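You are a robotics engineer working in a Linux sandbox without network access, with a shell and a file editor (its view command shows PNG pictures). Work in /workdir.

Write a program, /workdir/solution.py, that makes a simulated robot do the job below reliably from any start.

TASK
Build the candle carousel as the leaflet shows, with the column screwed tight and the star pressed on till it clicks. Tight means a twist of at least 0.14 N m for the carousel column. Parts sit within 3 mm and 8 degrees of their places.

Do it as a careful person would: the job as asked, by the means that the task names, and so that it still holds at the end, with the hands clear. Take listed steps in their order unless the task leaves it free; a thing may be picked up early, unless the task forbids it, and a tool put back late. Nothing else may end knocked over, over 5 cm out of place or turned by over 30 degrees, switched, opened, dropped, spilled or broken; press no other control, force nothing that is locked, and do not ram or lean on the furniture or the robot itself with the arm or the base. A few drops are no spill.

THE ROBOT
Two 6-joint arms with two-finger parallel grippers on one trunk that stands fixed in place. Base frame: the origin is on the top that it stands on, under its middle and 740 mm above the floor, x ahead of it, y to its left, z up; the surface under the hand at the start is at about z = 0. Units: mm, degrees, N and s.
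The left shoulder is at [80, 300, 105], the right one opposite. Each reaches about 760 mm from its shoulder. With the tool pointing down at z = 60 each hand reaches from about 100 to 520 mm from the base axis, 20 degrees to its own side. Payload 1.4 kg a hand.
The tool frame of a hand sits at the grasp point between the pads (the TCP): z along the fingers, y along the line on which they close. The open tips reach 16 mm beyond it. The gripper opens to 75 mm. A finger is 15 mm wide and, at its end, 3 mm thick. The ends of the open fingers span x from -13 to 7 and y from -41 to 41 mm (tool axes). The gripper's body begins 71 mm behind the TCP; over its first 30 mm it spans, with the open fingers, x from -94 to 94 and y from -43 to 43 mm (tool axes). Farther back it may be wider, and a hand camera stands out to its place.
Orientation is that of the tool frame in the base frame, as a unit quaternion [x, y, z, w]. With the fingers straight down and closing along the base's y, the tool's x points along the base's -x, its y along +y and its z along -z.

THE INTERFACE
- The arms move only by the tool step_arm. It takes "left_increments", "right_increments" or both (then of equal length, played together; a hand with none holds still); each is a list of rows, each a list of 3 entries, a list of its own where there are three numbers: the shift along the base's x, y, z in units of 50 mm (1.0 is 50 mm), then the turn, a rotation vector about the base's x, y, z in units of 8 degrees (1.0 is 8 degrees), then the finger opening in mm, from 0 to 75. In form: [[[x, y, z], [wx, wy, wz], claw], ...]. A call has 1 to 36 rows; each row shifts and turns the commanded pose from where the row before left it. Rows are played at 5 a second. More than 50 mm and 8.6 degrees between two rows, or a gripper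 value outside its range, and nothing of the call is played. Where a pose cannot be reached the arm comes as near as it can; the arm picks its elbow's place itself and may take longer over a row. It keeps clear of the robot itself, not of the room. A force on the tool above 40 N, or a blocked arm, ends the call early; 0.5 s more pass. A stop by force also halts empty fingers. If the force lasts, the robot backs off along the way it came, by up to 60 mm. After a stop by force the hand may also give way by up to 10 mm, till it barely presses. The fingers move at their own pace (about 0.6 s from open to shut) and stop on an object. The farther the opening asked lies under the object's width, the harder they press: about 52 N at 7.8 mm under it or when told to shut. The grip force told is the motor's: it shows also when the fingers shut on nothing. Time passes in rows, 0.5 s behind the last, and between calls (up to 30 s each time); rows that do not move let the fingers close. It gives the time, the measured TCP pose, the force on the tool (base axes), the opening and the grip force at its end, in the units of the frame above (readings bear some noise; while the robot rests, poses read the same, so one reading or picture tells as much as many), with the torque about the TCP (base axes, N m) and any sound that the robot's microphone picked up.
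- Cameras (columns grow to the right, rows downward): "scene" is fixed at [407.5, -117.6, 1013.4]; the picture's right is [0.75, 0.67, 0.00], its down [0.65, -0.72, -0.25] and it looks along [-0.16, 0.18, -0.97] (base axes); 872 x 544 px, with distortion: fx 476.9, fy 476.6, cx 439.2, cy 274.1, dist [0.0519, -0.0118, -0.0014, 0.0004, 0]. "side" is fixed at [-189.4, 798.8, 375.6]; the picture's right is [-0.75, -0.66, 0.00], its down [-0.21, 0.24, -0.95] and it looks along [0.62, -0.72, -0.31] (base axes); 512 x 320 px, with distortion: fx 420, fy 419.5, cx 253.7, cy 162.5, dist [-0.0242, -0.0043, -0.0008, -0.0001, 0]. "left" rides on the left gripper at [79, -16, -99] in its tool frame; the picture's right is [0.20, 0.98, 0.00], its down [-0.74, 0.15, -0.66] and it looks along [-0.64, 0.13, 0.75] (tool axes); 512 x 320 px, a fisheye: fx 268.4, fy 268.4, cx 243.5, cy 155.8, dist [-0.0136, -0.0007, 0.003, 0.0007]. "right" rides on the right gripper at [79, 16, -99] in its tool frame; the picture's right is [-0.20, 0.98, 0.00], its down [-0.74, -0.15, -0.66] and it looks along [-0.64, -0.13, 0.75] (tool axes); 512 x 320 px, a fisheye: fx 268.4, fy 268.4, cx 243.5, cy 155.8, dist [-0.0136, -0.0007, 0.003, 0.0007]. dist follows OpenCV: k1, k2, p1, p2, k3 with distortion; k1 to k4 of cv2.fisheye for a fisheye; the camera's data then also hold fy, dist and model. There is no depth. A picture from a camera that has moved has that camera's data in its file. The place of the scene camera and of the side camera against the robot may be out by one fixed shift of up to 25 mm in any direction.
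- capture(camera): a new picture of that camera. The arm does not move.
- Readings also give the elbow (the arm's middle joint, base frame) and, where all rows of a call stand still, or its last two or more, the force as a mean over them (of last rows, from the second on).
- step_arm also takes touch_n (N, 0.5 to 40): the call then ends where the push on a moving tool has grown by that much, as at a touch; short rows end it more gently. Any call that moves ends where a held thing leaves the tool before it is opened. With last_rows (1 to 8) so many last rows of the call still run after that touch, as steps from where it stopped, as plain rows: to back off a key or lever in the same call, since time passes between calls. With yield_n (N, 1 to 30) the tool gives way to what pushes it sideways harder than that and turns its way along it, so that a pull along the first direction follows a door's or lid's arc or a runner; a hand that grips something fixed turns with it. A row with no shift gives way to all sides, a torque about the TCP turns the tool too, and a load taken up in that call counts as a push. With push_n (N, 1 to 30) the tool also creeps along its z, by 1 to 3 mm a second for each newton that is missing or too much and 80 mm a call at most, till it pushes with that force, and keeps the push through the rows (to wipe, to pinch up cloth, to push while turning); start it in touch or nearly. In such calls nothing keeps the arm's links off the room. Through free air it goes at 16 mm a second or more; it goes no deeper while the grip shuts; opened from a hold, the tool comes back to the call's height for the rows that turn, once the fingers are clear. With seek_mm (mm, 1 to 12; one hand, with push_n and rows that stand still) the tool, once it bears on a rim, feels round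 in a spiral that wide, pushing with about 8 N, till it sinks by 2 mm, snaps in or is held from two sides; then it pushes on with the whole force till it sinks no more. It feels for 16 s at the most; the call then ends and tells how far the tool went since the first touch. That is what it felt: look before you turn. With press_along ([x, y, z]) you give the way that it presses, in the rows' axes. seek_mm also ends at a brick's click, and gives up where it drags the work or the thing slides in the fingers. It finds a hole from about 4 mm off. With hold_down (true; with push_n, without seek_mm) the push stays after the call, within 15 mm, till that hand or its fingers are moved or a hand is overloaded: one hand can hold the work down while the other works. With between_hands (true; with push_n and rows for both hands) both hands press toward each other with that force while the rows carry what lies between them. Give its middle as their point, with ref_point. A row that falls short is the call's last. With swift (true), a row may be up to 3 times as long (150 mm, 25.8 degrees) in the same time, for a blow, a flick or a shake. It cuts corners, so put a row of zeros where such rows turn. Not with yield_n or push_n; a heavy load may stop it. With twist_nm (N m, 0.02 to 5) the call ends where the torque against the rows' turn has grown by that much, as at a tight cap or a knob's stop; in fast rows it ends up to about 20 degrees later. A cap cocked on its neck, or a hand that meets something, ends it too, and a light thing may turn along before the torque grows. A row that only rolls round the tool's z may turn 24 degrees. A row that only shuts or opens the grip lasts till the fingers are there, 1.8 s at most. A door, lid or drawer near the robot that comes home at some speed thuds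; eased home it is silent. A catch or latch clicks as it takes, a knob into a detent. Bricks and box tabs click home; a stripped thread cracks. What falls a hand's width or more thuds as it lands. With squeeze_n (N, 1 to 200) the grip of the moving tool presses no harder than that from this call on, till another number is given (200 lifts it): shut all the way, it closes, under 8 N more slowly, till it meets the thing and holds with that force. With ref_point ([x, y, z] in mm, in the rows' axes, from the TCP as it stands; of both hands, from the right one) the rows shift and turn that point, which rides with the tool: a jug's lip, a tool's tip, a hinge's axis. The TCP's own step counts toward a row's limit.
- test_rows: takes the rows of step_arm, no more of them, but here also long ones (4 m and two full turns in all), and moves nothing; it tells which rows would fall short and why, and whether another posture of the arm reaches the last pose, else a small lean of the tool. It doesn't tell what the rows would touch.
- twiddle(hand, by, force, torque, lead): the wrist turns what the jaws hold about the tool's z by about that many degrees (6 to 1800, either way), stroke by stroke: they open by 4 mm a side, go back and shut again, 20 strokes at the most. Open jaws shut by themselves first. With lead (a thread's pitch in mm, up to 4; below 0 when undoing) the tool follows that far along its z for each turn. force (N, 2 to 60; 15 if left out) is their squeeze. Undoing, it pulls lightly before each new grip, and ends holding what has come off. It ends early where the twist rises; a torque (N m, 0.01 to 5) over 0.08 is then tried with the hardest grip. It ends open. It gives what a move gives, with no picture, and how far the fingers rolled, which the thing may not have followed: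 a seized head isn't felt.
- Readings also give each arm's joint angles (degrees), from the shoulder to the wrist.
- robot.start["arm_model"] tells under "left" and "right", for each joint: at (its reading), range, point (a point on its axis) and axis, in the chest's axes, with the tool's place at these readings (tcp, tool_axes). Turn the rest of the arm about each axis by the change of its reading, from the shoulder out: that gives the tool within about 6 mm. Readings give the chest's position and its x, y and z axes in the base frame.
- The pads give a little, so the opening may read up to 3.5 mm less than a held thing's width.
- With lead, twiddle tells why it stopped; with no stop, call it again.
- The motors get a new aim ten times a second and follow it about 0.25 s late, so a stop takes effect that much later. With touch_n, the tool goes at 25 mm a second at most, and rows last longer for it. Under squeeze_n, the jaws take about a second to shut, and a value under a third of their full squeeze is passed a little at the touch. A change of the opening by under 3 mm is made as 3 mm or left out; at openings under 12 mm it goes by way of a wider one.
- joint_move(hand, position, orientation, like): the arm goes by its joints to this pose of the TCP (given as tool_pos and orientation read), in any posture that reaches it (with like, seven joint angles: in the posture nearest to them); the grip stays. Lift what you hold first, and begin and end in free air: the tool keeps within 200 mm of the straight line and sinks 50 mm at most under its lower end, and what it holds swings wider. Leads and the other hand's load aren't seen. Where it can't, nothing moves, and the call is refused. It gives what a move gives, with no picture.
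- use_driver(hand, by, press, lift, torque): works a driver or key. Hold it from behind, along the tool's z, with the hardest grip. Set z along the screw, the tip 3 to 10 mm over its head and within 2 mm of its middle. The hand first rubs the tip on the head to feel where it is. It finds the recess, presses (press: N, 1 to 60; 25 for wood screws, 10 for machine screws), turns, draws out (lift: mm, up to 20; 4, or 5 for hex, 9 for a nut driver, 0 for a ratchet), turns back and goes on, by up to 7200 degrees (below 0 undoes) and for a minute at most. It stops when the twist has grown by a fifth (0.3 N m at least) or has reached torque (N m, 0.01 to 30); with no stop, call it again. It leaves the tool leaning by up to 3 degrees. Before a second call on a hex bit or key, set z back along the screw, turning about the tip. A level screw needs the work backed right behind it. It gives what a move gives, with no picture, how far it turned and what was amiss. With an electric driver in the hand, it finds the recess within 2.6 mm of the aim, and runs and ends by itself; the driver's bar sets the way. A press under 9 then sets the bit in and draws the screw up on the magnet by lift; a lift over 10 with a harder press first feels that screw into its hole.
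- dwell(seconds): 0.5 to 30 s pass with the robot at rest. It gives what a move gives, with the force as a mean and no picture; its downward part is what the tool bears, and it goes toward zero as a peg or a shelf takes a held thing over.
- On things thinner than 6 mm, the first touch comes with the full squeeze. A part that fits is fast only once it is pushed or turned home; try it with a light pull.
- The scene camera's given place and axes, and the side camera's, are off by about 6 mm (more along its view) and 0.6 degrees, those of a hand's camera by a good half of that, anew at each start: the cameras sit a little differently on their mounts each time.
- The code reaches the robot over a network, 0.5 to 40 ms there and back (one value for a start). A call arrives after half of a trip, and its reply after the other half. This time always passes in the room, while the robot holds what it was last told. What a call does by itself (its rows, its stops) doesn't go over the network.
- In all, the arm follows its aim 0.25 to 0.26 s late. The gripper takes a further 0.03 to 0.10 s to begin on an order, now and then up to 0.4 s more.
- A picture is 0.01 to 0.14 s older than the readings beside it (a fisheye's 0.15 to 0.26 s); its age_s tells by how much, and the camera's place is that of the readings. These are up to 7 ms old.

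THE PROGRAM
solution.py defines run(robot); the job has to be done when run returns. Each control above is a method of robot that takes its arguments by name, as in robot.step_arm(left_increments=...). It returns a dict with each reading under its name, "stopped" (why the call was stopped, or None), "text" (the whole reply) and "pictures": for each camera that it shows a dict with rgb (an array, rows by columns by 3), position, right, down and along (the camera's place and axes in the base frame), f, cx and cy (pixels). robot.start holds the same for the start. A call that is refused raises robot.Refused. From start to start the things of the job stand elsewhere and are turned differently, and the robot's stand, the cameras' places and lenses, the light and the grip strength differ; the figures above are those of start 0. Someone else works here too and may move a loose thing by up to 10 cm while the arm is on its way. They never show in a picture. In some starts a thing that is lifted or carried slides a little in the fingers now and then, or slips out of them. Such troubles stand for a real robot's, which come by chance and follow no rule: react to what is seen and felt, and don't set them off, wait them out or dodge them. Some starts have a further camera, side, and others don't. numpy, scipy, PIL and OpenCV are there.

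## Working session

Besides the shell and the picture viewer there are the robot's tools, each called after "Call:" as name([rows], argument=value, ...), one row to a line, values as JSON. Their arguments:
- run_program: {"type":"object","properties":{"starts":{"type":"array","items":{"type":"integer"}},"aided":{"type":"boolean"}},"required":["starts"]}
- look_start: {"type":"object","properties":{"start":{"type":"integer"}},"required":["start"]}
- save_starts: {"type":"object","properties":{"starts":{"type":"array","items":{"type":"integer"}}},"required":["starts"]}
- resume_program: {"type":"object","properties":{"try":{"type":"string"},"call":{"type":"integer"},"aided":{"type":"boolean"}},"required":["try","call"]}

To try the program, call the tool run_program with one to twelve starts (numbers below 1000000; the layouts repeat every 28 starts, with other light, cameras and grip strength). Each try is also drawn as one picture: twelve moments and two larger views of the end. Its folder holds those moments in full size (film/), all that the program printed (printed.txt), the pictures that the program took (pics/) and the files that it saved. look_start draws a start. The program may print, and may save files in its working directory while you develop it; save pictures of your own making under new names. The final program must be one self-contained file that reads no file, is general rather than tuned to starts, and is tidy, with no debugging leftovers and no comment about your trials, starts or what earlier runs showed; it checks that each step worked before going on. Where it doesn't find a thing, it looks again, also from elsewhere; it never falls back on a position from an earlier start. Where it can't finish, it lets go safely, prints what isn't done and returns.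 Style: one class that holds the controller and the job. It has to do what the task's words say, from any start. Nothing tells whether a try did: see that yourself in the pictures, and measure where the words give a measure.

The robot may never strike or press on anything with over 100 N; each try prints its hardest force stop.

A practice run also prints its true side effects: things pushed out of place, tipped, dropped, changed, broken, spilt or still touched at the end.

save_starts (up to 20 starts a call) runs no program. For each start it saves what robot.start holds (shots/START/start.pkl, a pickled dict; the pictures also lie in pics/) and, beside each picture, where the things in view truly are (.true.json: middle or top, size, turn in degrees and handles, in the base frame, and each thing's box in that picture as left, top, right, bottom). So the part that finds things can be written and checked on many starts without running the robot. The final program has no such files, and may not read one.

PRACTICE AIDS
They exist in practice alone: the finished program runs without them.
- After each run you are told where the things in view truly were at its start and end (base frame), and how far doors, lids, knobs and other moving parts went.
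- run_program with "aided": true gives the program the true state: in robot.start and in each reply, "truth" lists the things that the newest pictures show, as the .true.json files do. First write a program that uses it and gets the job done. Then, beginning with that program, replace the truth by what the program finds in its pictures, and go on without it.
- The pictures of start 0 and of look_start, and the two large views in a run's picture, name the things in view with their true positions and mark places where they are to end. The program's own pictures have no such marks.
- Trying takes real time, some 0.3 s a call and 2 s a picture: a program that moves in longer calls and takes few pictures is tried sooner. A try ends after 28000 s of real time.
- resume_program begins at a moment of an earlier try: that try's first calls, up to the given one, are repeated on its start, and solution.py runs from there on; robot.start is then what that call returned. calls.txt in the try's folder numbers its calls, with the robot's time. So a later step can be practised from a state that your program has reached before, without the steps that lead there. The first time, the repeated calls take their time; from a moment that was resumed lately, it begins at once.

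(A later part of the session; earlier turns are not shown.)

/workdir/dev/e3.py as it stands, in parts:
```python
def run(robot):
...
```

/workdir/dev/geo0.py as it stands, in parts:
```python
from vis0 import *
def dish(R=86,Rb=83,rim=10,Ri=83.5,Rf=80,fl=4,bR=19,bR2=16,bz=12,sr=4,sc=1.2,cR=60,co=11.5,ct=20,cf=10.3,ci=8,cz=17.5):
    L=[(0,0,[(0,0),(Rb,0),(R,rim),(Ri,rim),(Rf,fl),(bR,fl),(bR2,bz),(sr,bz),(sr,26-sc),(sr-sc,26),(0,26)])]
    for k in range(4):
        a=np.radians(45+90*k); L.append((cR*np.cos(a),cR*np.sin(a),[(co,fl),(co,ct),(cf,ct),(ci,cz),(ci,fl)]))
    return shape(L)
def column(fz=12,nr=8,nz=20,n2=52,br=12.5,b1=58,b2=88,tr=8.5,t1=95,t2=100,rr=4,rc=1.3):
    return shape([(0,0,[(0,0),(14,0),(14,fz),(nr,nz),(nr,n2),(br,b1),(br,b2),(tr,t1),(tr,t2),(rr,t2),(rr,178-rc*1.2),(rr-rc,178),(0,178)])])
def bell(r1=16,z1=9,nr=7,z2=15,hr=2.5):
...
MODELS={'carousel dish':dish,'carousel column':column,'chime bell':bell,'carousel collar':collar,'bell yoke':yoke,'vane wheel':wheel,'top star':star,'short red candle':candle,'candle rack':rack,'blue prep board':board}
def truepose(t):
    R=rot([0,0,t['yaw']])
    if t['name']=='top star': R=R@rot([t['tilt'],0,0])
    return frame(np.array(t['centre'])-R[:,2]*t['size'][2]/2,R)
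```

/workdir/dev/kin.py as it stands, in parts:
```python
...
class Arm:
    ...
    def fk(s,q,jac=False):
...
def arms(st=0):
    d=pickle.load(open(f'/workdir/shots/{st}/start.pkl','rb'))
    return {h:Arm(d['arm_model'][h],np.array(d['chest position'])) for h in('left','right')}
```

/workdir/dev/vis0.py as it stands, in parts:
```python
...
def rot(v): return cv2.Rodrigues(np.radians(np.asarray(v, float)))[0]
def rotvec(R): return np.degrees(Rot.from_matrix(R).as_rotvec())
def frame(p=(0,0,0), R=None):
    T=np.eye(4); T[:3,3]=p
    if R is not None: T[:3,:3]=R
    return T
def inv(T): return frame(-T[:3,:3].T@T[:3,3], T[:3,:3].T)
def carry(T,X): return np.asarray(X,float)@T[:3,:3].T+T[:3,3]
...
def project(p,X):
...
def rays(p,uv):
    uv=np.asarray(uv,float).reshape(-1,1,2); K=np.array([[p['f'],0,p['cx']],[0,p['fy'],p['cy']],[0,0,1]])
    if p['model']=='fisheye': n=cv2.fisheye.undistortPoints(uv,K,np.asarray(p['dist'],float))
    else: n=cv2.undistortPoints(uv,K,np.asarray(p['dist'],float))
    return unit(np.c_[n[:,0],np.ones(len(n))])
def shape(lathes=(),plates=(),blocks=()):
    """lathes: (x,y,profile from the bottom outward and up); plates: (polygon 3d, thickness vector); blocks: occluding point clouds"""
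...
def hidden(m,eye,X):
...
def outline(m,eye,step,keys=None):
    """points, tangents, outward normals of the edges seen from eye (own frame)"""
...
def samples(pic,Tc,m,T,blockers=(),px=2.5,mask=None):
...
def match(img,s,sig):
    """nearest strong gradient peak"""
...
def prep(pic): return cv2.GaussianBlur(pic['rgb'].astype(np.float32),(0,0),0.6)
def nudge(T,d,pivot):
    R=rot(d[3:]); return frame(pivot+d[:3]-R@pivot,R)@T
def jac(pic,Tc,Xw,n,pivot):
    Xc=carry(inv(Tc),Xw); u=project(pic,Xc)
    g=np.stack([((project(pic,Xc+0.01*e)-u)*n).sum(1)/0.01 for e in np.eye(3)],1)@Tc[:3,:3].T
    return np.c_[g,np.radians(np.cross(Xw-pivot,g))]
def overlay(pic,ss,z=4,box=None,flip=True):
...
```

View /workdir/tmp/a.png

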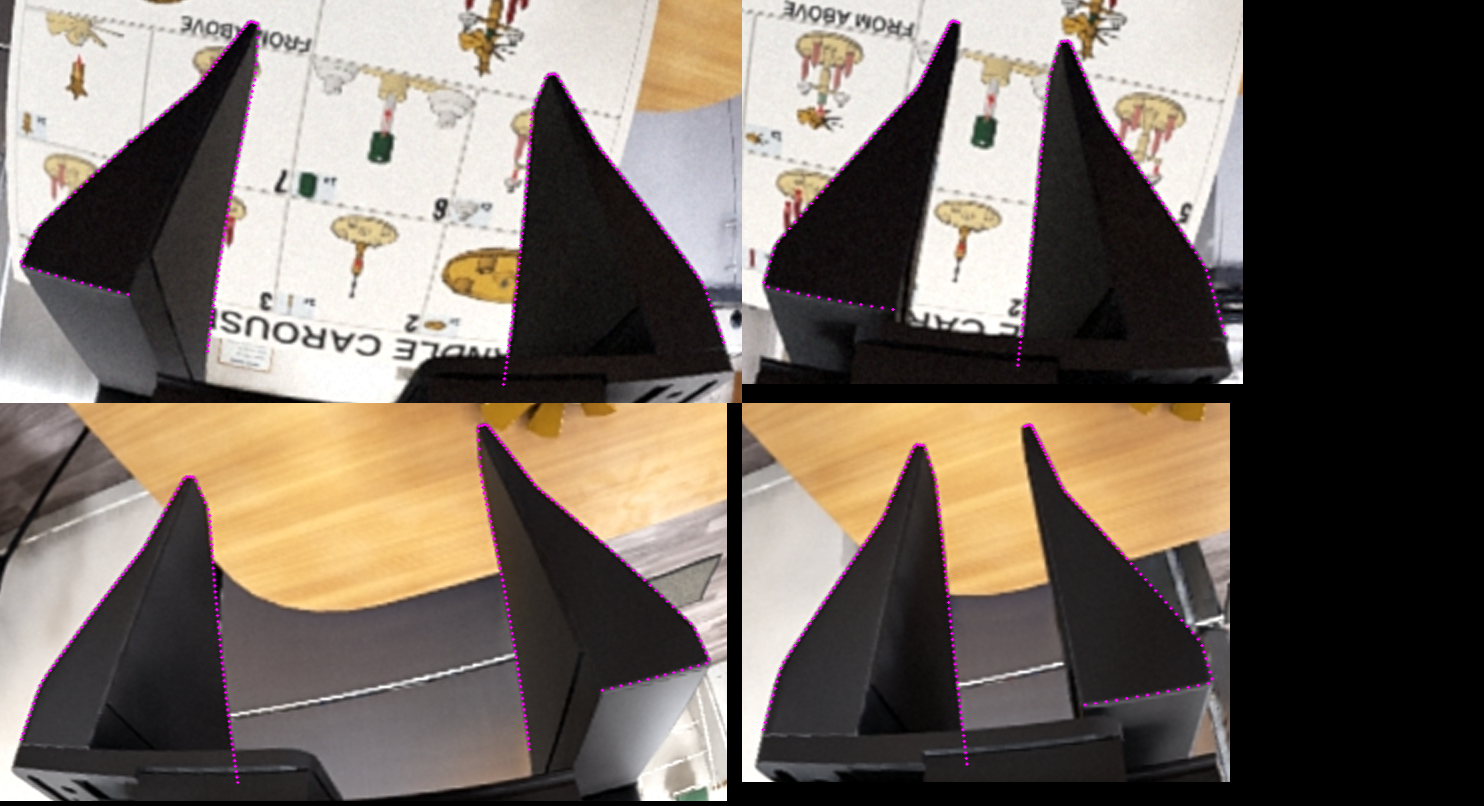

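```bash
cd /workdir
cat >> dev/geo0.py <<'EOF'
MOUNT={'left':frame([79.0,-16.25,-99.7],rot([-34.33,-27.97,74.69])),'right':frame([78.8,16.25,-98.8],rot([-29.51,-36.21,96.8]))}
FV=np.array([[5.2,.42,16.37],[6.44,2.53,14.89],[6.67,7.37,-12.56],[6.74,24.85,-54.47],[6.51,24.97,-61.84],[6.1,4.5,-61.61],[-9.49,.07,13.43],[-53.83,2.3,-45],
 [4.98,.56,16.05],[6.5,2.47,14.92],[6.24,7.46,-11.51],[6.06,23.16,-48.85],[4.49,24.98,-62.42],[5,6,-62],[-6.83,.3,14.69],[-56.31,2.09,-45]])
def fingers(h,op):
    L=[];B=[];camy=MOUNT[h][1,3]
    for sg in(-1,1):
        P=(FV[:8] if sg*camy>0 else FV[8:])*[1,sg,1]+[0,sg*op/2,0]
        E=[(0,1),(1,2),(2,3),(3,4)]
        if sg*camy<op/2-3: E+=[(0,6),(6,7)]
        if sg*camy>0: E+=[(4,5)]
        L+=[(P[a],P[b],[0,0,0]) for a,b in E]
        for pts in ([(7.5,-.5,17),(7.5,3.5,17),(-9,-.5,17),(-9,3.5,17),(7.5,-.5,-13),(7.5,8.5,-13),(-31,-.5,-13),(-31,8.5,-13)],
                    [(7.5,-.5,-12),(7.5,8.5,-12),(-31,-.5,-12),(-31,8.5,-12),(7.5,0,-72),(7.5,26,-72),(7.5,26,-50),(-62,0,-72),(-62,26,-72),(-60,0,-50),(-60,26,-50)]):
            B.append(np.array(pts)*[1,sg,1]+[0,sg*op/2,0])
    B.append([(x,y,z) for x in(-64,8) for y in(-66,66) for z in(-61,-110)])
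    m=shape(blocks=B); return m,np.array(L,float)
def fingermask(pic,h,op,mount):
    m,_=fingers(h,op); H,W=pic['rgb'].shape[:2]
    uv=np.mgrid[0:W:4,0:H:4].reshape(2,-1).T+1.5
    d=rays(pic,uv)@mount[:3,:3].T
    hid=hidden(m,mount[:3,3],mount[:3,3]+400*d).reshape(W//4,H//4).T
    return cv2.resize(cv2.dilate(hid.astype(np.uint8),np.ones((3,3))),(W,H),interpolation=cv2.INTER_NEAREST)==0
def orimaps(img,blur=1.5):
    gx=cv2.Sobel(img,cv2.CV_32F,1,0,ksize=3)/8; gy=cv2.Sobel(img,cv2.CV_32F,0,1,ksize=3)/8
    xx,yy,xy=(gx*gx).sum(2),(gy*gy).sum(2),(gx*gy).sum(2); tot=xx+yy
    out=[]
    for k in range(12):
        c,s=np.cos(k*np.pi/12),np.sin(k*np.pi/12); e=c*c*xx+s*s*yy+2*c*s*xy
        out.append(cv2.GaussianBlur(((e/(tot+1e-3))**5*e/(e+10**2)).astype(np.float32),(0,0),blur))
    return np.array(out)
def shiftsearch(maps,uv,n,R,step=2):
    k=np.round(np.arctan2(n[:,1],n[:,0])/np.pi*12).astype(int)%12
    o=np.arange(-R,R+1,step); H,W=maps.shape[1:]
    u=np.clip(np.round(uv[:,0]).astype(int)[:,None]+o,0,W-1); v=np.clip(np.round(uv[:,1]).astype(int)[:,None]+o,0,H-1)
    S=maps[k[:,None,None],v[:,:,None],u[:,None,:]].mean(0); j,i=np.unravel_index(S.argmax(),S.shape)
    return S.max(),np.array([o[i],o[j]])
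EOF
cat > dev/fitshape.py <<'EOF'
import sys,inspect,json,os; sys.path.insert(0,'/workdir/dev')
from geo0 import *; from sheet import *
MD={('0','left'):[-0.75,0.57,3.19,-0.17,0.41,-0.18],('0','right'):[0.35,0.74,0.05,0,0.14,0.16],('17','left'):[-3.75,1.63,0.26,-0.59,-0.12,0.21],('17','right'):[1.03,-1.45,-0.24,-0.25,-0.34,-0.11],('9','left'):[8.65,0.45,-2.37,0.08,-0.11,-0.14],('9','right'):[1.57,-0.3,-4.54,-0.08,-0.03,-0.46]}
PAR={n:{k:float(v.default) for k,v in inspect.signature(f).parameters.items()} for n,f in MODELS.items()}
if os.path.exists('tmp/par.json'):
    for n,p in json.load(open('tmp/par.json')).items(): PAR[n].update({k:v for k,v in p.items() if k in PAR[n]})
def load(run):
    log,mv=pickle.load(open(f'runs/{run}/log.pkl','rb')); st=run.split('start')[1]; V=[]
    for i,l in enumerate(log):
        h=l[1]
        if h not in MOUNT or l[0].startswith('finger') or l[0]=='other': continue
        pic=l[2]['pictures'][h]
        rd=min((m for m in mv if m[0]==h),key=lambda m:np.abs(m[1][0]-l[3][h][0]).sum()+np.abs(m[1][1]-l[3][h][1]).sum())[2]
        T=frame(rd[h+'_tool_pos'],Rot.from_quat(rd[h+'_orientation']).as_matrix())
        mount=nudge(MOUNT[h],np.array(MD[st,h]),MOUNT[h][:3,3])
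        V.append(NS(run=run,st=st,i=i,name=l[0],h=h,pic=pic,img=prep(pic),T=T,mount=mount,q=np.array(rd[h+'_joint angles'])[[0,1,3,4,5,6]],d=np.zeros(6),mask=fingermask(pic,h,75,mount),
           things=[t for t in l[2]['truth'] if t['name'] in MODELS and not(t['name']!='top star' and t['tilt'])],F=rd[h+'_contact_force']))
    return V
def cam(v,d=None): return nudge(v.T,v.d if d is None else d,v.T[:3,3])@v.mount
def smp(v,M,d=None,px=3):
    Tc=cam(v,d); out=[]
    P=[(M[t['name']],truepose(t)) for t in v.things]
    for k,t in enumerate(v.things):
        c=carry(inv(Tc),t['centre'])
        if t['name']!='blue prep board' and (np.linalg.norm(c)>420 or c[2]<0): continue
        s=samples(v.pic,Tc,*P[k],[P[j] for j in range(len(P)) if j!=k and v.things[j]['name'] in('carousel dish','carousel column','short red candle','candle rack') and (t['name']=='blue prep board' or np.linalg.norm(P[j][1][:3,3]-P[k][1][:3,3])<120)],px if t['name']!='blue prep board' else 6,v.mask)
        if t['name']=='blue prep board':
            ok=s.X[:,2]>7.9
            for a in('X','uv','t','n','idx'): setattr(s,a,getattr(s,a)[ok])
        s.name=t['name']; s.T=P[k][1]
        if len(s.uv): out.append(s)
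    return out
def posefit(v,M,sigs):
    for sig in sigs:
        ss=smp(v,M); Tc=cam(v); P=1/np.array([6,6,6,3,3,3.])**2; H=np.diag(P); b=-P*v.d; W=[]
        for s in ss:
            off,w=match(v.img,s,sig); J=-jac(v.pic,Tc,carry(s.T,s.X),s.n,v.T[:3,3]+v.d[:3]); W.append(w*(np.abs(off)<1)); w=w/(1+(off/(.6*sig))**2)/10/(.4*sig)**2
            H+=J.T@(J*w[:,None]); b+=J.T@(w*off)
        v.d=v.d+np.linalg.solve(H,b)
    v.sd=np.sqrt(np.diag(np.linalg.inv(H))); v.sc=np.concatenate(W).mean(); v.H=H
def coarse(v,M):
    maps=orimaps(v.img,2.0); res=[]
    ss=smp(v,M,np.zeros(6),5); Xw=np.vstack([carry(s.T,s.X) for s in ss]); n=np.vstack([s.n for s in ss]); T0=cam(v,np.zeros(6))
    for roll in(-4,-2,0,2,4):
      for dz in(-8,-4,0,4,8):
        Tc=T0@frame([0,0,dz],rot([0,0,roll])); sc,sh=shiftsearch(maps,project(v.pic,carry(inv(Tc),Xw)),n,28)
        res.append((sc,Tc@frame(R=rot([np.degrees(sh[1]/268),-np.degrees(sh[0]/268),0]))))
    res.sort(key=lambda r:-r[0]); best=None
    for sc,Tc in res[:3]:
        T=Tc@inv(v.mount); v.d=np.r_[T[:3,3]-v.T[:3,3],rotvec(T[:3,:3]@v.T[:3,:3].T)]
        posefit(v,M,(5,4,4,3,3,2,2,1.5,1.5,1))
        if best is None or v.sc>best[0]: best=(v.sc,v.d.copy())
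    v.d=best[1]; posefit(v,M,(1,))
def build(): return {n:f(**PAR[n]) for n,f in MODELS.items()}
def shapefit(V,sig,names):
    keys=[(n,k) for n in names for k in PAR[n]]; M=build(); Mp={(n,k):MODELS[n](**{**PAR[n],k:PAR[n][k]+.05}) for n,k in keys}
    H=np.eye(len(keys))*1.; b=np.zeros(len(keys)); back=[]
    for v in V:
        Tc=cam(v); P=1/np.array([6,6,6,3,3,3.])**2; n=len(keys); A=np.zeros((n+6,n+6)); c=np.zeros(n+6); A[n:,n:]=np.diag(P); c[n:]=-P*v.d
        for s in smp(v,M,px=2):
            off,w=match(v.img,s,sig); J=np.zeros((len(off),n+6)); J[:,n:]=-jac(v.pic,Tc,carry(s.T,s.X),s.n,v.T[:3,3]+v.d[:3]); w=w/(1+(off/(.6*sig))**2)/5/(.4*sig)**2
            near=np.linalg.norm(s.eye)<260
            if near:
              for j,key in enumerate(keys):
                if key[0]==s.name:
                    X=outline(Mp[key],s.eye,1,s.K)[0][s.idx]; J[:,j]=((project(v.pic,carry(inv(Tc)@s.T,X))-s.uv)*s.n).sum(1)/.05
            A+=J.T@(J*w[:,None]); c+=J.T@(w*off)
        Ki=np.linalg.inv(A[n:,n:]); H+=A[:n,:n]-A[:n,n:]@Ki@A[n:,:n]; b+=c[:n]-A[:n,n:]@Ki@c[n:]; back.append((Ki,A[n:,:n],c[n:]))
    x=np.linalg.solve(H,b)
    for (n,k),dx in zip(keys,x): PAR[n][k]+=float(np.clip(dx,-1,1))
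    for v,(Ki,B,c) in zip(V,back): v.d=v.d+Ki@(c-B@x)
if __name__=='__main__':
    V=sum([load(r) for r in('004_start0','005_start0','005_start9','005_start17')],[]); M=build()
    V=[v for v in V if smp(v,M)]
    for v in V: coarse(v,M)
    G=[v for v in V if v.sc>.3]; print(len(V),len(G))
    for sig in(2.5,2.5,2,2,1.5,1.5,1,1,1): shapefit(G,sig,[n for n in MODELS if n!='vane wheel'])
    M=build()
    for v in V: posefit(v,M,(2,1.5,1,1))
    for n in PAR: print(n,{k:round(x,1) for k,x in PAR[n].items()})
    json.dump(PAR,open('tmp/par.json','w')); pickle.dump(V,open('tmp/V.pkl','wb'))
EOF
time python3 dev/fitshape.py
```

```text
91 91
carousel dish {'R': 86.2, 'Rb': 78.5, 'rim': 13.1, 'Ri': 82.9, 'Rf': 79.1, 'fl': 8.0, 'bR': 17.9, 'bR2': 15.0, 'bz': 14.1, 'sr': 3.8, 'sc': 0.9, 'cR': 60.5, 'co': 9.7, 'ct': 23.9, 'cf': 9.0, 'ci': 8.4, 'cz': 23.3}
carousel column {'fz': 13.9, 'nr': 7.6, 'nz': 22.7, 'n2': 49.2, 'br': 12.5, 'b1': 56.3, 'b2': 88.1, 'tr': 8.7, 't1': 99.1, 't2': 100.5, 'rr': 3.7, 'rc': 1.5}
chime bell {'r1': 15.2, 'z1': 9.5, 'nr': 7.0, 'z2': 14.1, 'hr': 2.5}
carousel collar {'hr': 4.3}
bell yoke {'hz': 19.8, 'hr': 4.3, 'bw': 6.0, 'bt': 3.2, 'px': 50.1, 'pr': 4.7, 'pz': 17.7, 'qr': 2.1, 'qc': 1.3}
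vane wheel {'R': 10.0, 'hr': 4.4, 'hz': 24.0, 'vz': 7.0, 'tw': 25.0, 'r0': 9.0, 'w0': 3.0, 'r1': 56.0, 'w1': 13.0, 'r2': 62.0, 'w2': 0.1, 'a0': 0.0, 'w1b': 13.0, 'r1b': 56.0}
top star {'sz': 13.8, 'cr': 3.6, 'cz': 23.1, 'c': 30.5, 'R': 17.1, 'r': 7.6, 'th': 5.9}
short red candle {'z1': 66.0, 'r2': 1.5, 'z2': 72.1, 'wr': 0.9}
candle rack {'t': 4.3, 'R': 14.0, 'ri': 9.8}
blue prep board {'r': 23.0}
real	2m18.903s
user	2m44.405s
sys	0m1.633s
```

```bash
cd /workdir; cat > tmp/t.py <<'EOF'
import sys; sys.path.insert(0,'dev')
from fitshape import *
V=pickle.load(open('tmp/V.pkl','rb')); M=build()
out=[]
for i,box in ((24,(60,20,440,160)),(22,(100,0,420,190)),(12,(100,40,360,170)),(7,(200,0,320,320)),(5,(170,50,290,150)),(18,(200,40,500,140))):
    v=[v for v in V if v.run=='004_start0' and v.i==i][0]
    z=4; im=overlay(v.pic,smp(v,M,px=2),z,flip=False)[box[1]*z:box[3]*z,box[0]*z:box[2]*z][::-1,::-1]
    out.append(im)
S=np.zeros((1840,2000,3),np.uint8)
for im,(x,y) in zip(out,((0,0),(0,560),(0,1320),(1520,0),(1040,1320),(800,1440))):
    if (x,y)==(800,1440): continue
    S[y:y+im.shape[0],x:x+im.shape[1]]=im
cv2.imwrite('tmp/a.png',S)
EOF
python3 tmp/t.py
```

```text
(no output)
```

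View /workdir/tmp/a.png

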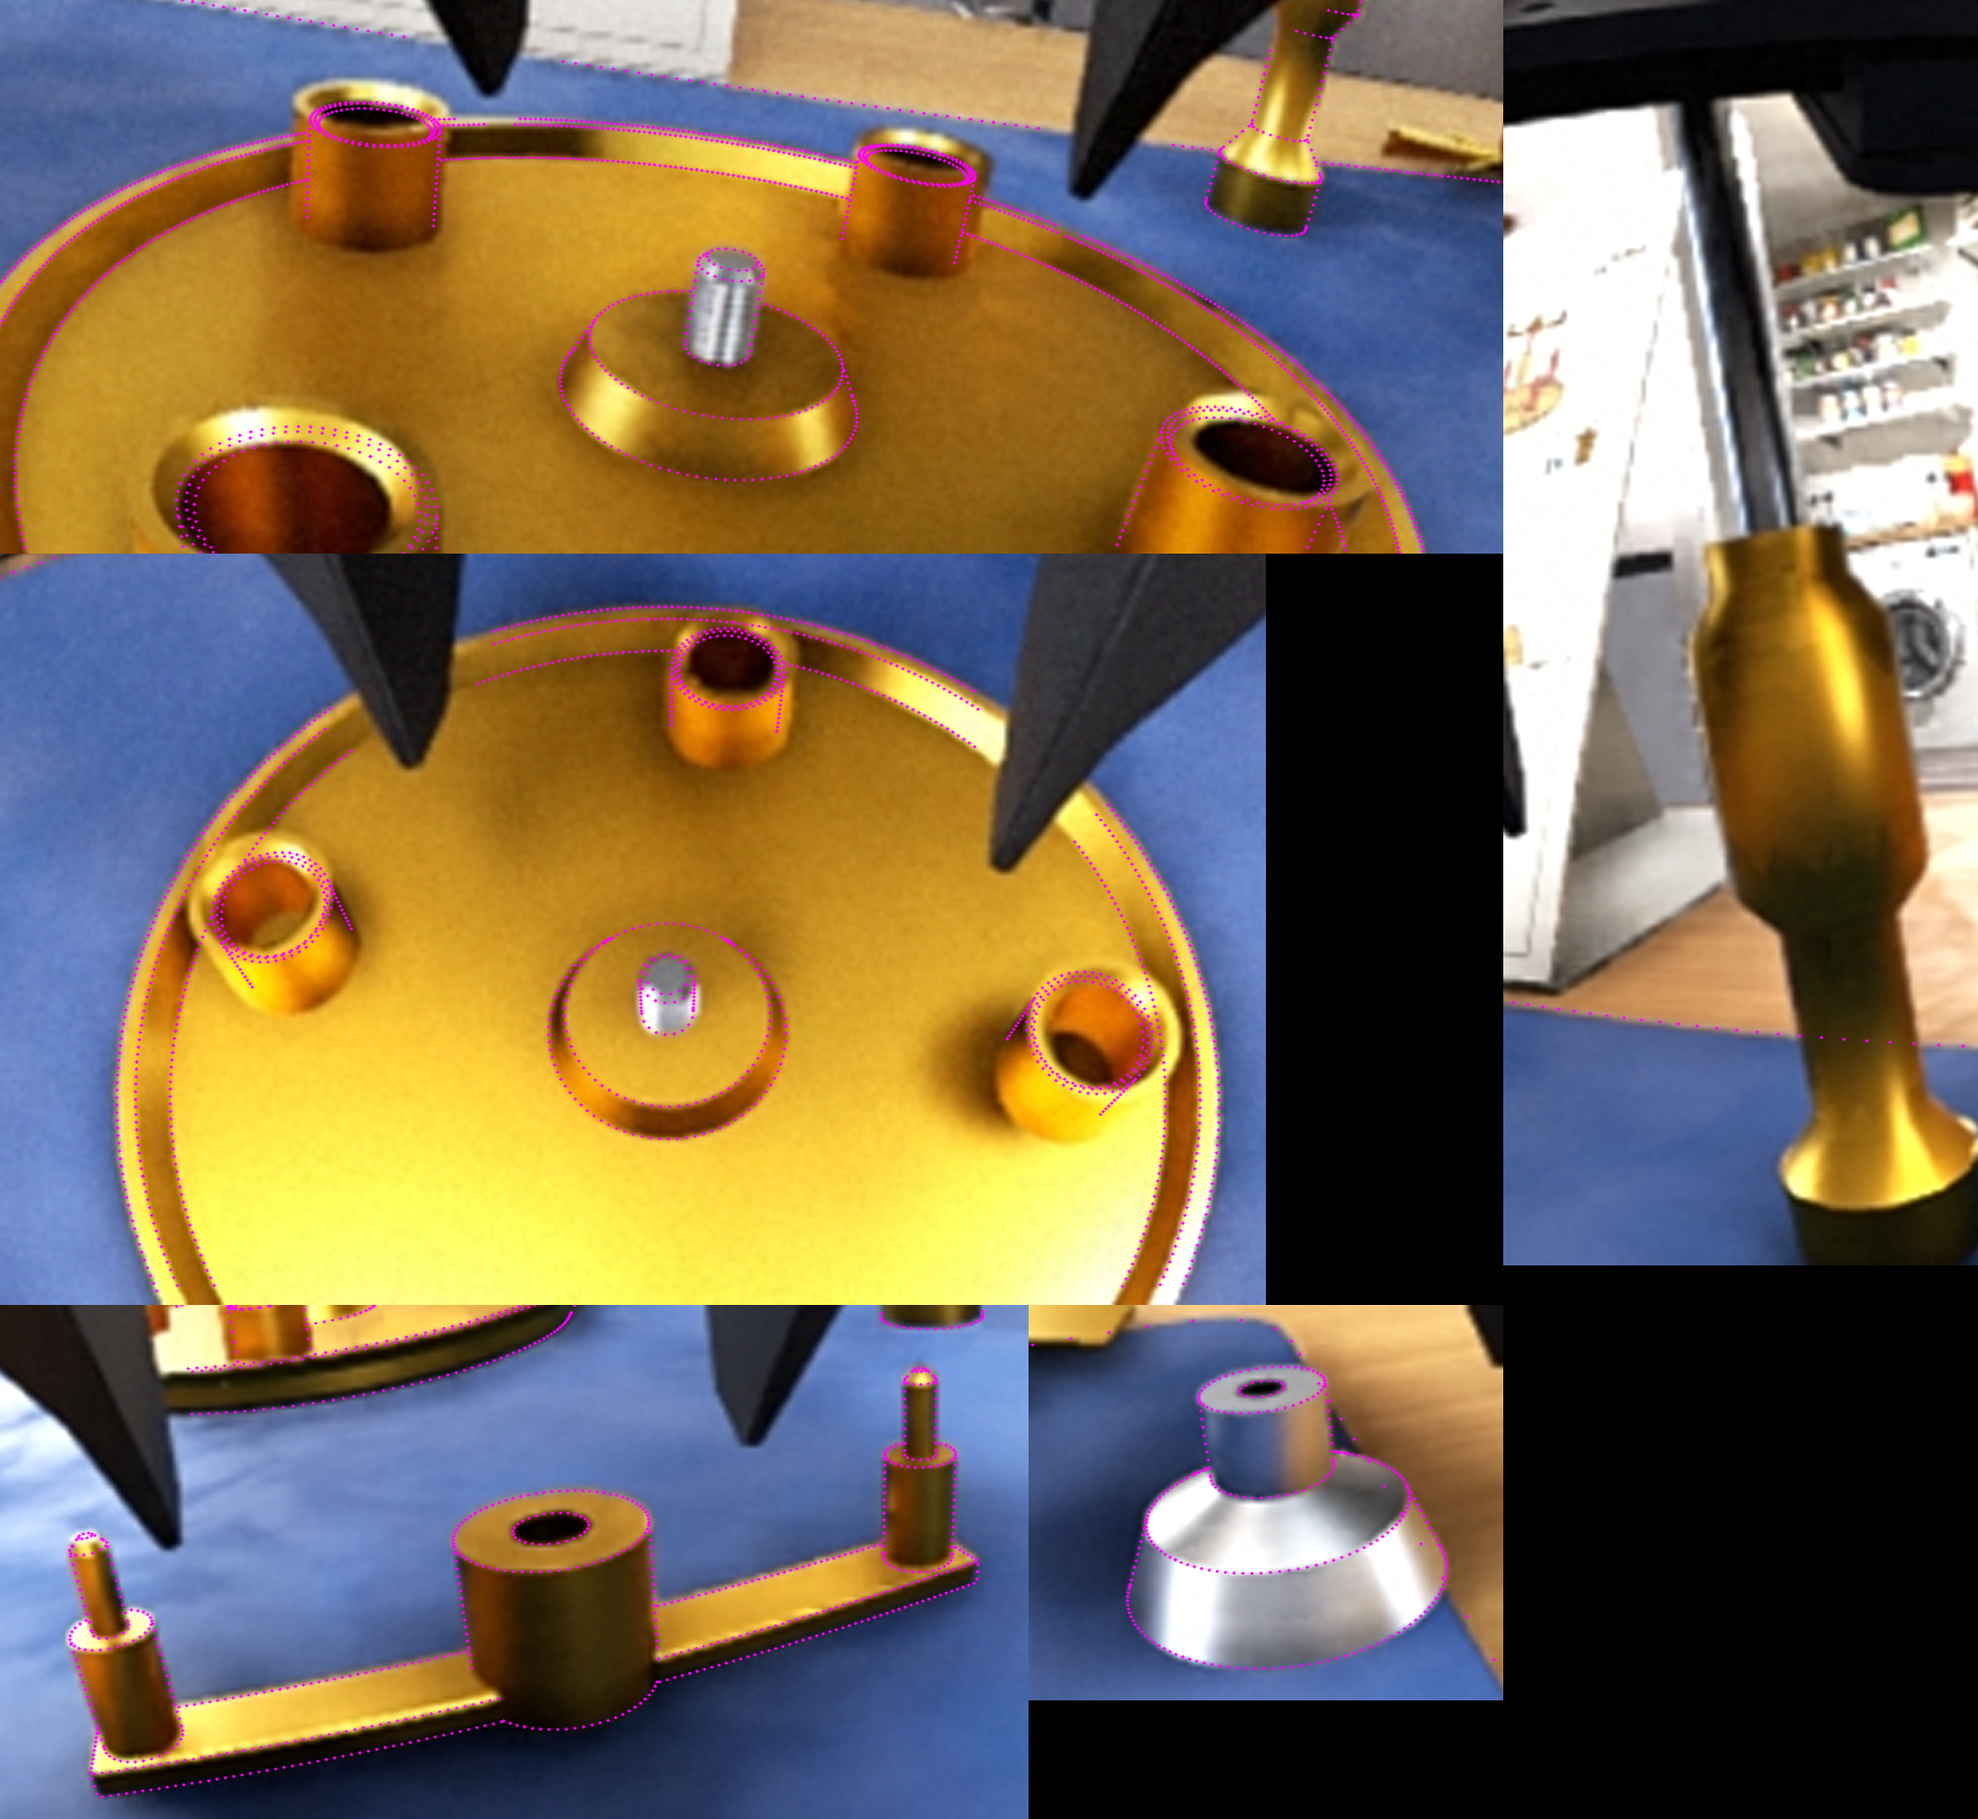

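```bash
cd /workdir; python3 - <<'EOF'
import json
s=open('dev/geo0.py').read()
s=s.replace("cz=17.5):","cz=17.5,wz=6):").replace("(Rb,0),(R,rim)","(Rb,0),(R,wz),(R,rim)").replace("[(co,fl),(co,ct)","[(co,fl+.1),(co,ct)")
s=s.replace("(tr,t1),(tr,t2)","(tr,t1),(tr,t2)")
open('dev/geo0.py','w').write(s)
P=json.load(open('tmp/par.json')); P['carousel dish'].update(cR=61,co=11.5,ct=26,cf=10.5,ci=8,cz=23,Rb=80,wz=7); P['carousel column'].update(t1=95,t2=100,rr=4,tr=8.5,b1=57,n2=50,nr=8)
json.dump(P,open('tmp/par.json','w'))
s=open('dev/fitshape.py').read()
s=s.replace("and t['tilt'])]","and t['tilt']>1)]")
open('dev/fitshape.py','w').write(s)
EOF
cat > tmp/t2.py <<'EOF'
import sys; sys.path.insert(0,'dev')
from fitshape import *
V=pickle.load(open('tmp/V.pkl','rb')); M=build()
W=load('004_start0')
for w in W:
    o=[v for v in V if v.run==w.run and v.i==w.i]
    if o and len(o[0].things)==len(w.things): continue
    coarse(w,M); V=[v for v in V if not(v.run==w.run and v.i==w.i)]+[w]; print('redo',w.i,w.sc)
for sig in(2,1.5,1.5,1,1,1,1): shapefit(V,sig,[n for n in MODELS if n!='vane wheel'])
M=build()
for v in V: posefit(v,M,(1.5,1,1))
for n in PAR: print(n,{k:round(x,1) for k,x in PAR[n].items()})
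json.dump(PAR,open('tmp/par.json','w')); pickle.dump(V,open('tmp/V.pkl','wb'))
EOF
python3 tmp/t2.py; cat > tmp/t.py <<'EOF'
import sys; sys.path.insert(0,'dev')
from fitshape import *
V=pickle.load(open('tmp/V.pkl','rb')); M=build()
S=np.zeros((1000,2000,3),np.uint8)
for i,box,(x,y) in ((24,(60,20,440,160),(0,0)),(7,(200,0,320,250),(1520,0)),(6,(200,70,300,180),(0,560)),(17,(220,25,300,105),(400,560)),(18,(220,55,310,125),(720,560)),(18,(370,20,480,125),(1080,560))):
    v=[v for v in V if v.run=='004_start0' and v.i==i][0]
    z=4; im=overlay(v.pic,smp(v,M,px=2),z,flip=False)[box[1]*z:box[3]*z,box[0]*z:box[2]*z][::-1,::-1]
    S[y:y+im.shape[0],x:x+im.shape[1]]=im
cv2.imwrite('tmp/a.png',S)
EOF
python3 tmp/t.py
```

```text
redo 7 0.5946275617269065
carousel dish {'R': 86.2, 'Rb': 79.6, 'rim': 13.2, 'Ri': 82.8, 'Rf': 79.1, 'fl': 8.2, 'bR': 17.9, 'bR2': 15.0, 'bz': 14.3, 'sr': 3.9, 'sc': 1.0, 'cR': 62.1, 'co': 11.4, 'ct': 26.4, 'cf': 9.6, 'ci': 8.0, 'cz': 23.9, 'wz': 13.1}
carousel column {'fz': 14.1, 'nr': 7.7, 'nz': 22.7, 'n2': 49.7, 'br': 12.5, 'b1': 56.3, 'b2': 87.5, 'tr': 8.7, 't1': 95.6, 't2': 100.3, 'rr': 3.7, 'rc': 1.7}
chime bell {'r1': 15.2, 'z1': 9.5, 'nr': 7.0, 'z2': 14.1, 'hr': 2.5}
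carousel collar {'hr': 4.3}
bell yoke {'hz': 19.8, 'hr': 4.3, 'bw': 6.0, 'bt': 3.2, 'px': 50.1, 'pr': 4.7, 'pz': 17.7, 'qr': 2.1, 'qc': 1.3}
vane wheel {'R': 10.0, 'hr': 4.4, 'hz': 24.0, 'vz': 7.0, 'tw': 25.0, 'r0': 9.0, 'w0': 3.0, 'r1': 56.0, 'w1': 13.0, 'r2': 62.0, 'w2': 0.1, 'a0': 0.0, 'w1b': 13.0, 'r1b': 56.0}
top star {'sz': 13.8, 'cr': 3.6, 'cz': 23.2, 'c': 30.5, 'R': 17.3, 'r': 7.6, 'th': 6.7}
short red candle {'z1': 68.0, 'r2': 1.5, 'z2': 73.2, 'wr': 0.8}
candle rack {'t': 4.4, 'R': 14.0, 'ri': 9.8}
blue prep board {'r': 24.0}
```

View /workdir/tmp/a.png

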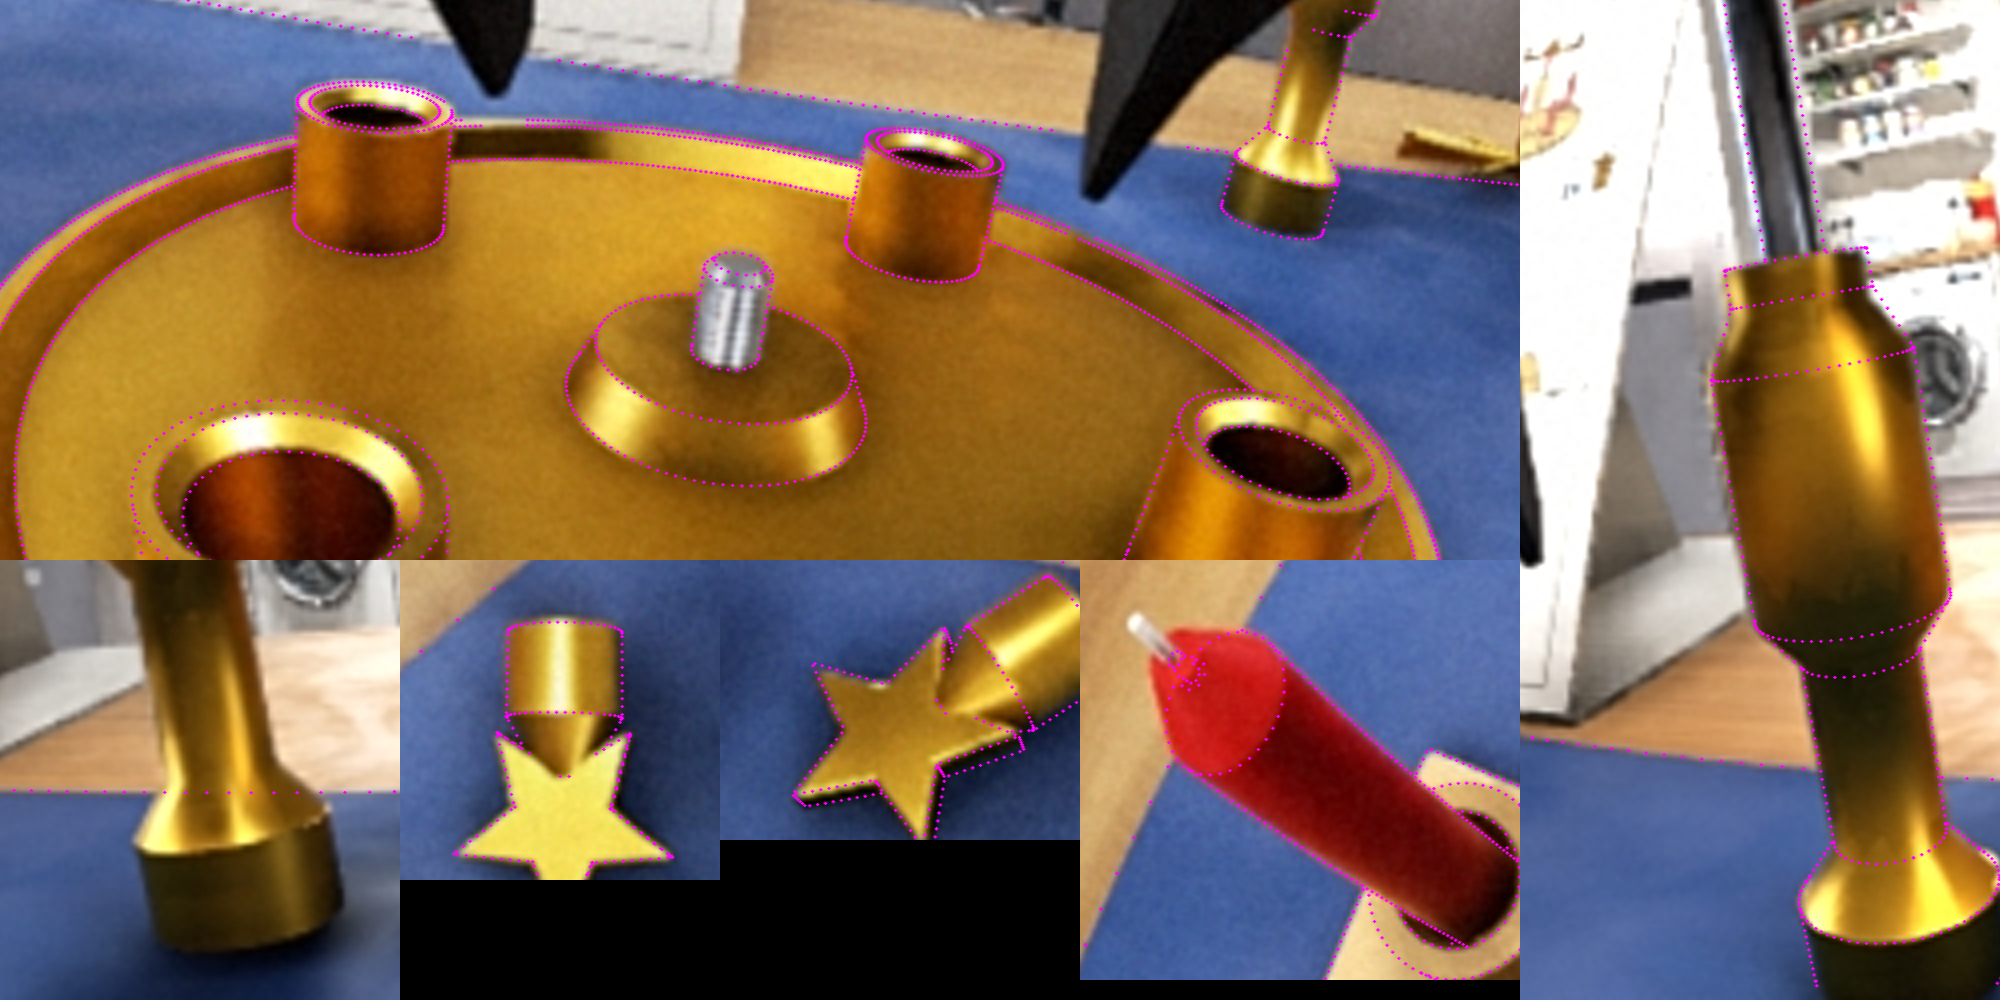

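```bash
cd /workdir
cat > tmp/t.py <<'EOF'
import sys; sys.path.insert(0,'dev')
from fitshape import *
import kin
V=pickle.load(open('tmp/V.pkl','rb'))
for st in('0','9','17'):
  for h in('left','right'):
    G=[v for v in V if v.st==st and v.h==h and v.sd[:3].max()<.6 and v.sc>.4]
    A=kin.arms(int(st))[h]; print(st,h)
    D=[]
    for v in G:
        p,R,P,Ax=A.fk(v.q,True); J=np.vstack([np.radians(np.cross(Ax,p-P)).T,Ax.T]); dq=np.linalg.solve(J,v.d); D.append(dq)
        if st=='0': print('  ',v.q.round(0),'d',v.d.round(1),'dq',dq.round(1),'%.2f'%v.sc)
    print('   mean',np.mean(D,0),'sd',np.std(D,0), 'd mean',np.mean([v.d for v in G],0),np.std([v.d for v in G],0))
EOF
python3 tmp/t.py
```

```text
0 left
   [  3.  23.  92.  64.  90. -26.] d [-1.   0.1  0.8 -1.2 -1.2  2.5] dq [-0.8 -1.3  1.3 -1.3 -1.2  1.7] 0.67
   [  7.  40.  66.  87.  95. -22.] d [ 0.2 -0.2 -1.2 -0.9 -1.7  2.6] dq [-0.7 -1.5  2.  -2.2 -1.1  1.7] 0.75
   [ -6.   9. 118.  41.  63. -62.] d [-1.9  0.   2.2 -1.5 -0.3  1.7] dq [-0.8 -1.   0.9 -0.7 -1.2  1.4] 0.68
   [-40.  19.  98.  64.  90.  50.] d [ 2.7  2.1  1.  -0.6 -1.4  2.1] dq [-0.8 -0.2  0.2 -0.7 -1.3  1.3] 0.64
   [-11.   2. 103.  75.  90. -10.] d [ 0.3  0.1  0.  -0.9 -1.5  2.4] dq [-1.1 -1.1  0.9 -1.1 -1.1  1.4] 0.70
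   [-12. -16. 122.  46.  84. -11.] d [-1.4 -1.3  1.9 -1.6 -1.4  1.4] dq [-0.8 -1.4  0.9 -0.7 -1.3  1.4] 0.65
   [38. 21. 81. 78. 90. -0.] d [-2.1 -1.  -0.5 -1.3 -0.4  2.3] dq [-0.3 -1.4  1.8 -1.6 -0.7  2. ] 0.72
   [38. 26. 85. 68. 90. -0.] d [-1.7 -0.6 -0.2 -1.2 -0.3  2.4] dq [-0.4 -1.2  1.6 -1.4 -0.7  2. ] 0.75
   [ 40.   1. 120.  32. 102.  22.] d [-2.4 -0.   0.5 -1.8  0.   1.8] dq [-0.3 -1.2  1.3 -0.9 -0.6  2. ] 0.66
   [ 42.  -5. 131.  18. 107.  22.] d [-2.8 -0.2  0.4 -2.1  0.1  1.3] dq [-0.2 -1.2  1.2 -0.8 -0.7  2. ] 0.67
   [38. 12. 82. 76. 90. -0.] d [-3.  -0.7  0.1 -1.5 -0.2  2. ] dq [-0.2 -1.5  1.9 -1.5 -0.7  2. ] 0.67
   [38. 23. 77. 79. 90. -0.] d [-2.2 -1.4 -0.2 -1.2 -0.5  2.3] dq [-0.2 -1.3  1.8 -1.5 -0.6  2.1] 0.70
   [38. 23. 84. 71. 90.  0.] d [-1.8 -0.5 -0.5 -1.2 -0.3  2.4] dq [-0.4 -1.3  1.8 -1.5 -0.7  2. ] 0.70
   [32. 21. 83. 78. 90. 43.] d [-1.1 -2.5 -0.2 -1.  -0.5  1.9] dq [-0.  -1.1  1.5 -1.4 -0.7  1.9] 0.70
   [ 44.  21.  81.  78.  90. -43.] d [-3.4 -0.3 -1.2 -1.  -0.2  2.4] dq [-0.1 -1.   1.5 -1.3 -0.6  2.3] 0.73
   [ 35.   1. 102.  61.  79. -33.] d [-3.9 -0.7  0.6 -1.2  0.1  1.7] dq [ 0.  -1.3  1.3 -1.  -0.5  2. ] 0.66
   [ 41.  -0. 103.  60. 101.  31.] d [-2.7 -1.1  0.1 -1.8 -0.2  1.9] dq [-0.1 -1.3  1.4 -1.  -0.7  2.1] 0.66
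   [ 38. -18. 131.  32.  91.   0.] d [-4.4 -1.3  0.7 -1.7  0.1  1.2] dq [ 0.2 -1.5  1.2 -0.6 -0.4  1.9] 0.72
   [ 44.  -4. 121.  38. 107.  32.] d [-2.5 -0.5  0.2 -2.   0.   1.5] dq [-0.2 -1.2  1.2 -0.8 -0.7  1.9] 0.66
   [ 34.  -6. 123.  35.  79. -21.] d [-3.6  0.4  1.1 -1.5  0.4  1.5] dq [-0.3 -1.3  1.2 -0.8 -0.7  1.8] 0.69
   [ 38. -33. 138.  30.  90.  -0.] d [-4.1 -0.2  0.7 -1.9  0.4  0.9] dq [-0.1 -1.6  1.  -0.3 -0.7  1.8] 0.70
   [38. -4. 90. 69. 90. -0.] d [-4.5 -1.3  0.5 -1.8  0.1  1.3] dq [ 0.  -1.6  1.6 -1.1 -0.7  1.9] 0.66
   [38. 33. 71. 85. 90. -0.] d [-1.5 -2.8 -1.7 -1.  -0.7  2.3] dq [-0.1 -1.1  1.7 -1.8 -0.7  2.1] 0.72
   mean [-0.33 -1.24  1.35 -1.12 -0.81  1.86] sd [0.32 0.27 0.4  0.44 0.26 0.26] d mean [-2.12 -0.6   0.23 -1.38 -0.41  1.91] [1.63 0.97 0.9  0.39 0.61 0.47]
0 right
   [ 11.   4. 121.  21.  90.   0.] d [-2.1  0.9  3.2  1.3 -0.9  0.5] dq [-0.4 -1.5  1.3 -1.  -1.4 -0.1] 0.71
   [ 4. 20. 98. 60. 90.  1.] d [-0.   1.7  0.7  1.5 -1.7 -0.4] dq [-0.4 -1.7  1.9 -2.  -1.4 -0. ] 0.79
   [  3.  -4. 133.  16.  90.   0.] d [-1.8  1.4  3.3  1.3 -1.3  0.3] dq [-0.5 -1.7  1.3 -1.  -1.5 -0. ] 0.74
   [34. 12. 92. 30. 89. -0.] d [-2.6  1.1  1.8  1.1 -0.1  2.2] dq [-0.5 -0.9  1.1 -1.  -2.6 -1.3] 0.62
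   [ 45.  11. 104.  64.  90. -14.] d [-3.3  2.8 -1.   1.6  0.1 -0.8] dq [ 0.  -1.   1.3 -1.3 -1.2  0.8] 0.68
   [ 38. -13. 139.  24.  72. -27.] d [-4.1  1.8  2.7  1.4 -0.3  0.4] dq [ 0.2 -1.6  1.1 -0.6 -1.   0.3] 0.76
   [ 48.  30.  81.  83.  93. -12.] d [-2.4  3.6 -3.3  1.9 -0.1 -1.1] dq [-0.1 -1.   1.6 -2.1 -1.4  0.7] 0.74
   [57. 23. 68. 68. 90.  0.] d [-3.7  2.2 -1.   1.1  0.3 -0.1] dq [ 0.3 -1.   1.8 -1.6 -0.7  0.6] 0.72
   [57. 32. 63. 74. 90.  0.] d [-3.3  2.1 -1.8  1.4  0.4 -0.3] dq [ 0.1 -1.2  2.3 -2.  -0.9  0.6] 0.74
   [ 56.  35.  64.  71.  87. -21.] d [-4.5  2.8 -1.8  1.1  0.4 -0.1] dq [ 0.3 -1.   2.  -1.7 -0.9  0.6] 0.77
   [60. 30. 66. 66. 97. 21.] d [-3.8  2.  -2.3  1.1  0.7 -0. ] dq [ 0.1 -0.8  1.7 -1.5 -1.   0.5] 0.70
   [ 54.  30.  64.  68.  79. -32.] d [-5.2  2.8 -0.9  1.2  0.1  0.3] dq [ 0.5 -1.3  2.4 -2.  -0.7  0.4] 0.74
   [ 57.  15. 101.  31.  90.  -0.] d [-3.4  0.7 -0.2  1.   0.4  0.5] dq [ 0.  -0.8  1.3 -1.2 -1.1  0.1] 0.75
   [ 54.  27.  82.  44.  74. -29.] d [-4.7  1.5 -0.2  1.2  0.3  0.5] dq [ 0.2 -1.1  1.9 -1.8 -1.   0.2] 0.76
   [ 57.   2. 113.  21.  90.  -0.] d [-4.4  0.2  0.4  1.   0.3  0.7] dq [ 0.1 -0.9  1.2 -1.  -0.9  0.1] 0.70
   [57. 26. 54. 69. 90. -0.] d [-5.   1.9 -1.2  1.1  0.3  0.2] dq [ 0.4 -1.7  3.1 -2.2 -0.7  0.6] 0.69
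   [ 34.  11. 109.  15.  89.  -0.] d [-2.8  0.8  1.5  1.3 -0.6  0.8] dq [-0.1 -1.2  1.8 -1.8 -1.2 -0.2] 0.66
   mean [ 0.01 -1.19  1.71 -1.51 -1.15  0.22] sd [0.3  0.31 0.52 0.47 0.44 0.48] d mean [-3.36  1.76 -0.01  1.27 -0.1   0.22] [1.28 0.87 1.89 0.23 0.64 0.72]
9 left
   mean [-1.44  0.98 -0.45  1.25 -1.47 -3.28] sd [0.43 0.28 0.62 0.46 0.51 0.38] d mean [ 0.    5.45 -2.76  0.64  1.73 -2.04] [1.08 1.17 2.75 0.71 0.36 0.3 ]
9 right
   mean [-0.33 -1.46  3.11 -1.45 -1.36  1.86] sd [0.11 0.72 1.38 0.83 0.14 0.19] d mean [-4.49 -2.78 -3.11  0.64  1.83 -1.47] [0.64 0.71 0.59 0.18 0.23 0.51]
17 left
   mean [-0.86  0.73 -0.25  1.12 -0.76 -0.19] sd [0.2  0.75 1.18 0.75 0.25 0.47] d mean [ 0.45  5.15 -4.79  0.79  1.5   0.41] [1.9  0.81 1.92 0.37 0.25 0.5 ]
17 right
   mean [ 0.15  2.28 -2.35  2.98  3.12 -2.2 ] sd [0.19 0.1  0.53 0.48 0.29 0.17] d mean [ 5.94 -7.85 -4.43 -4.61 -0.72  0.94] [0.69 0.8  2.78 0.18 0.1  0.64]
```

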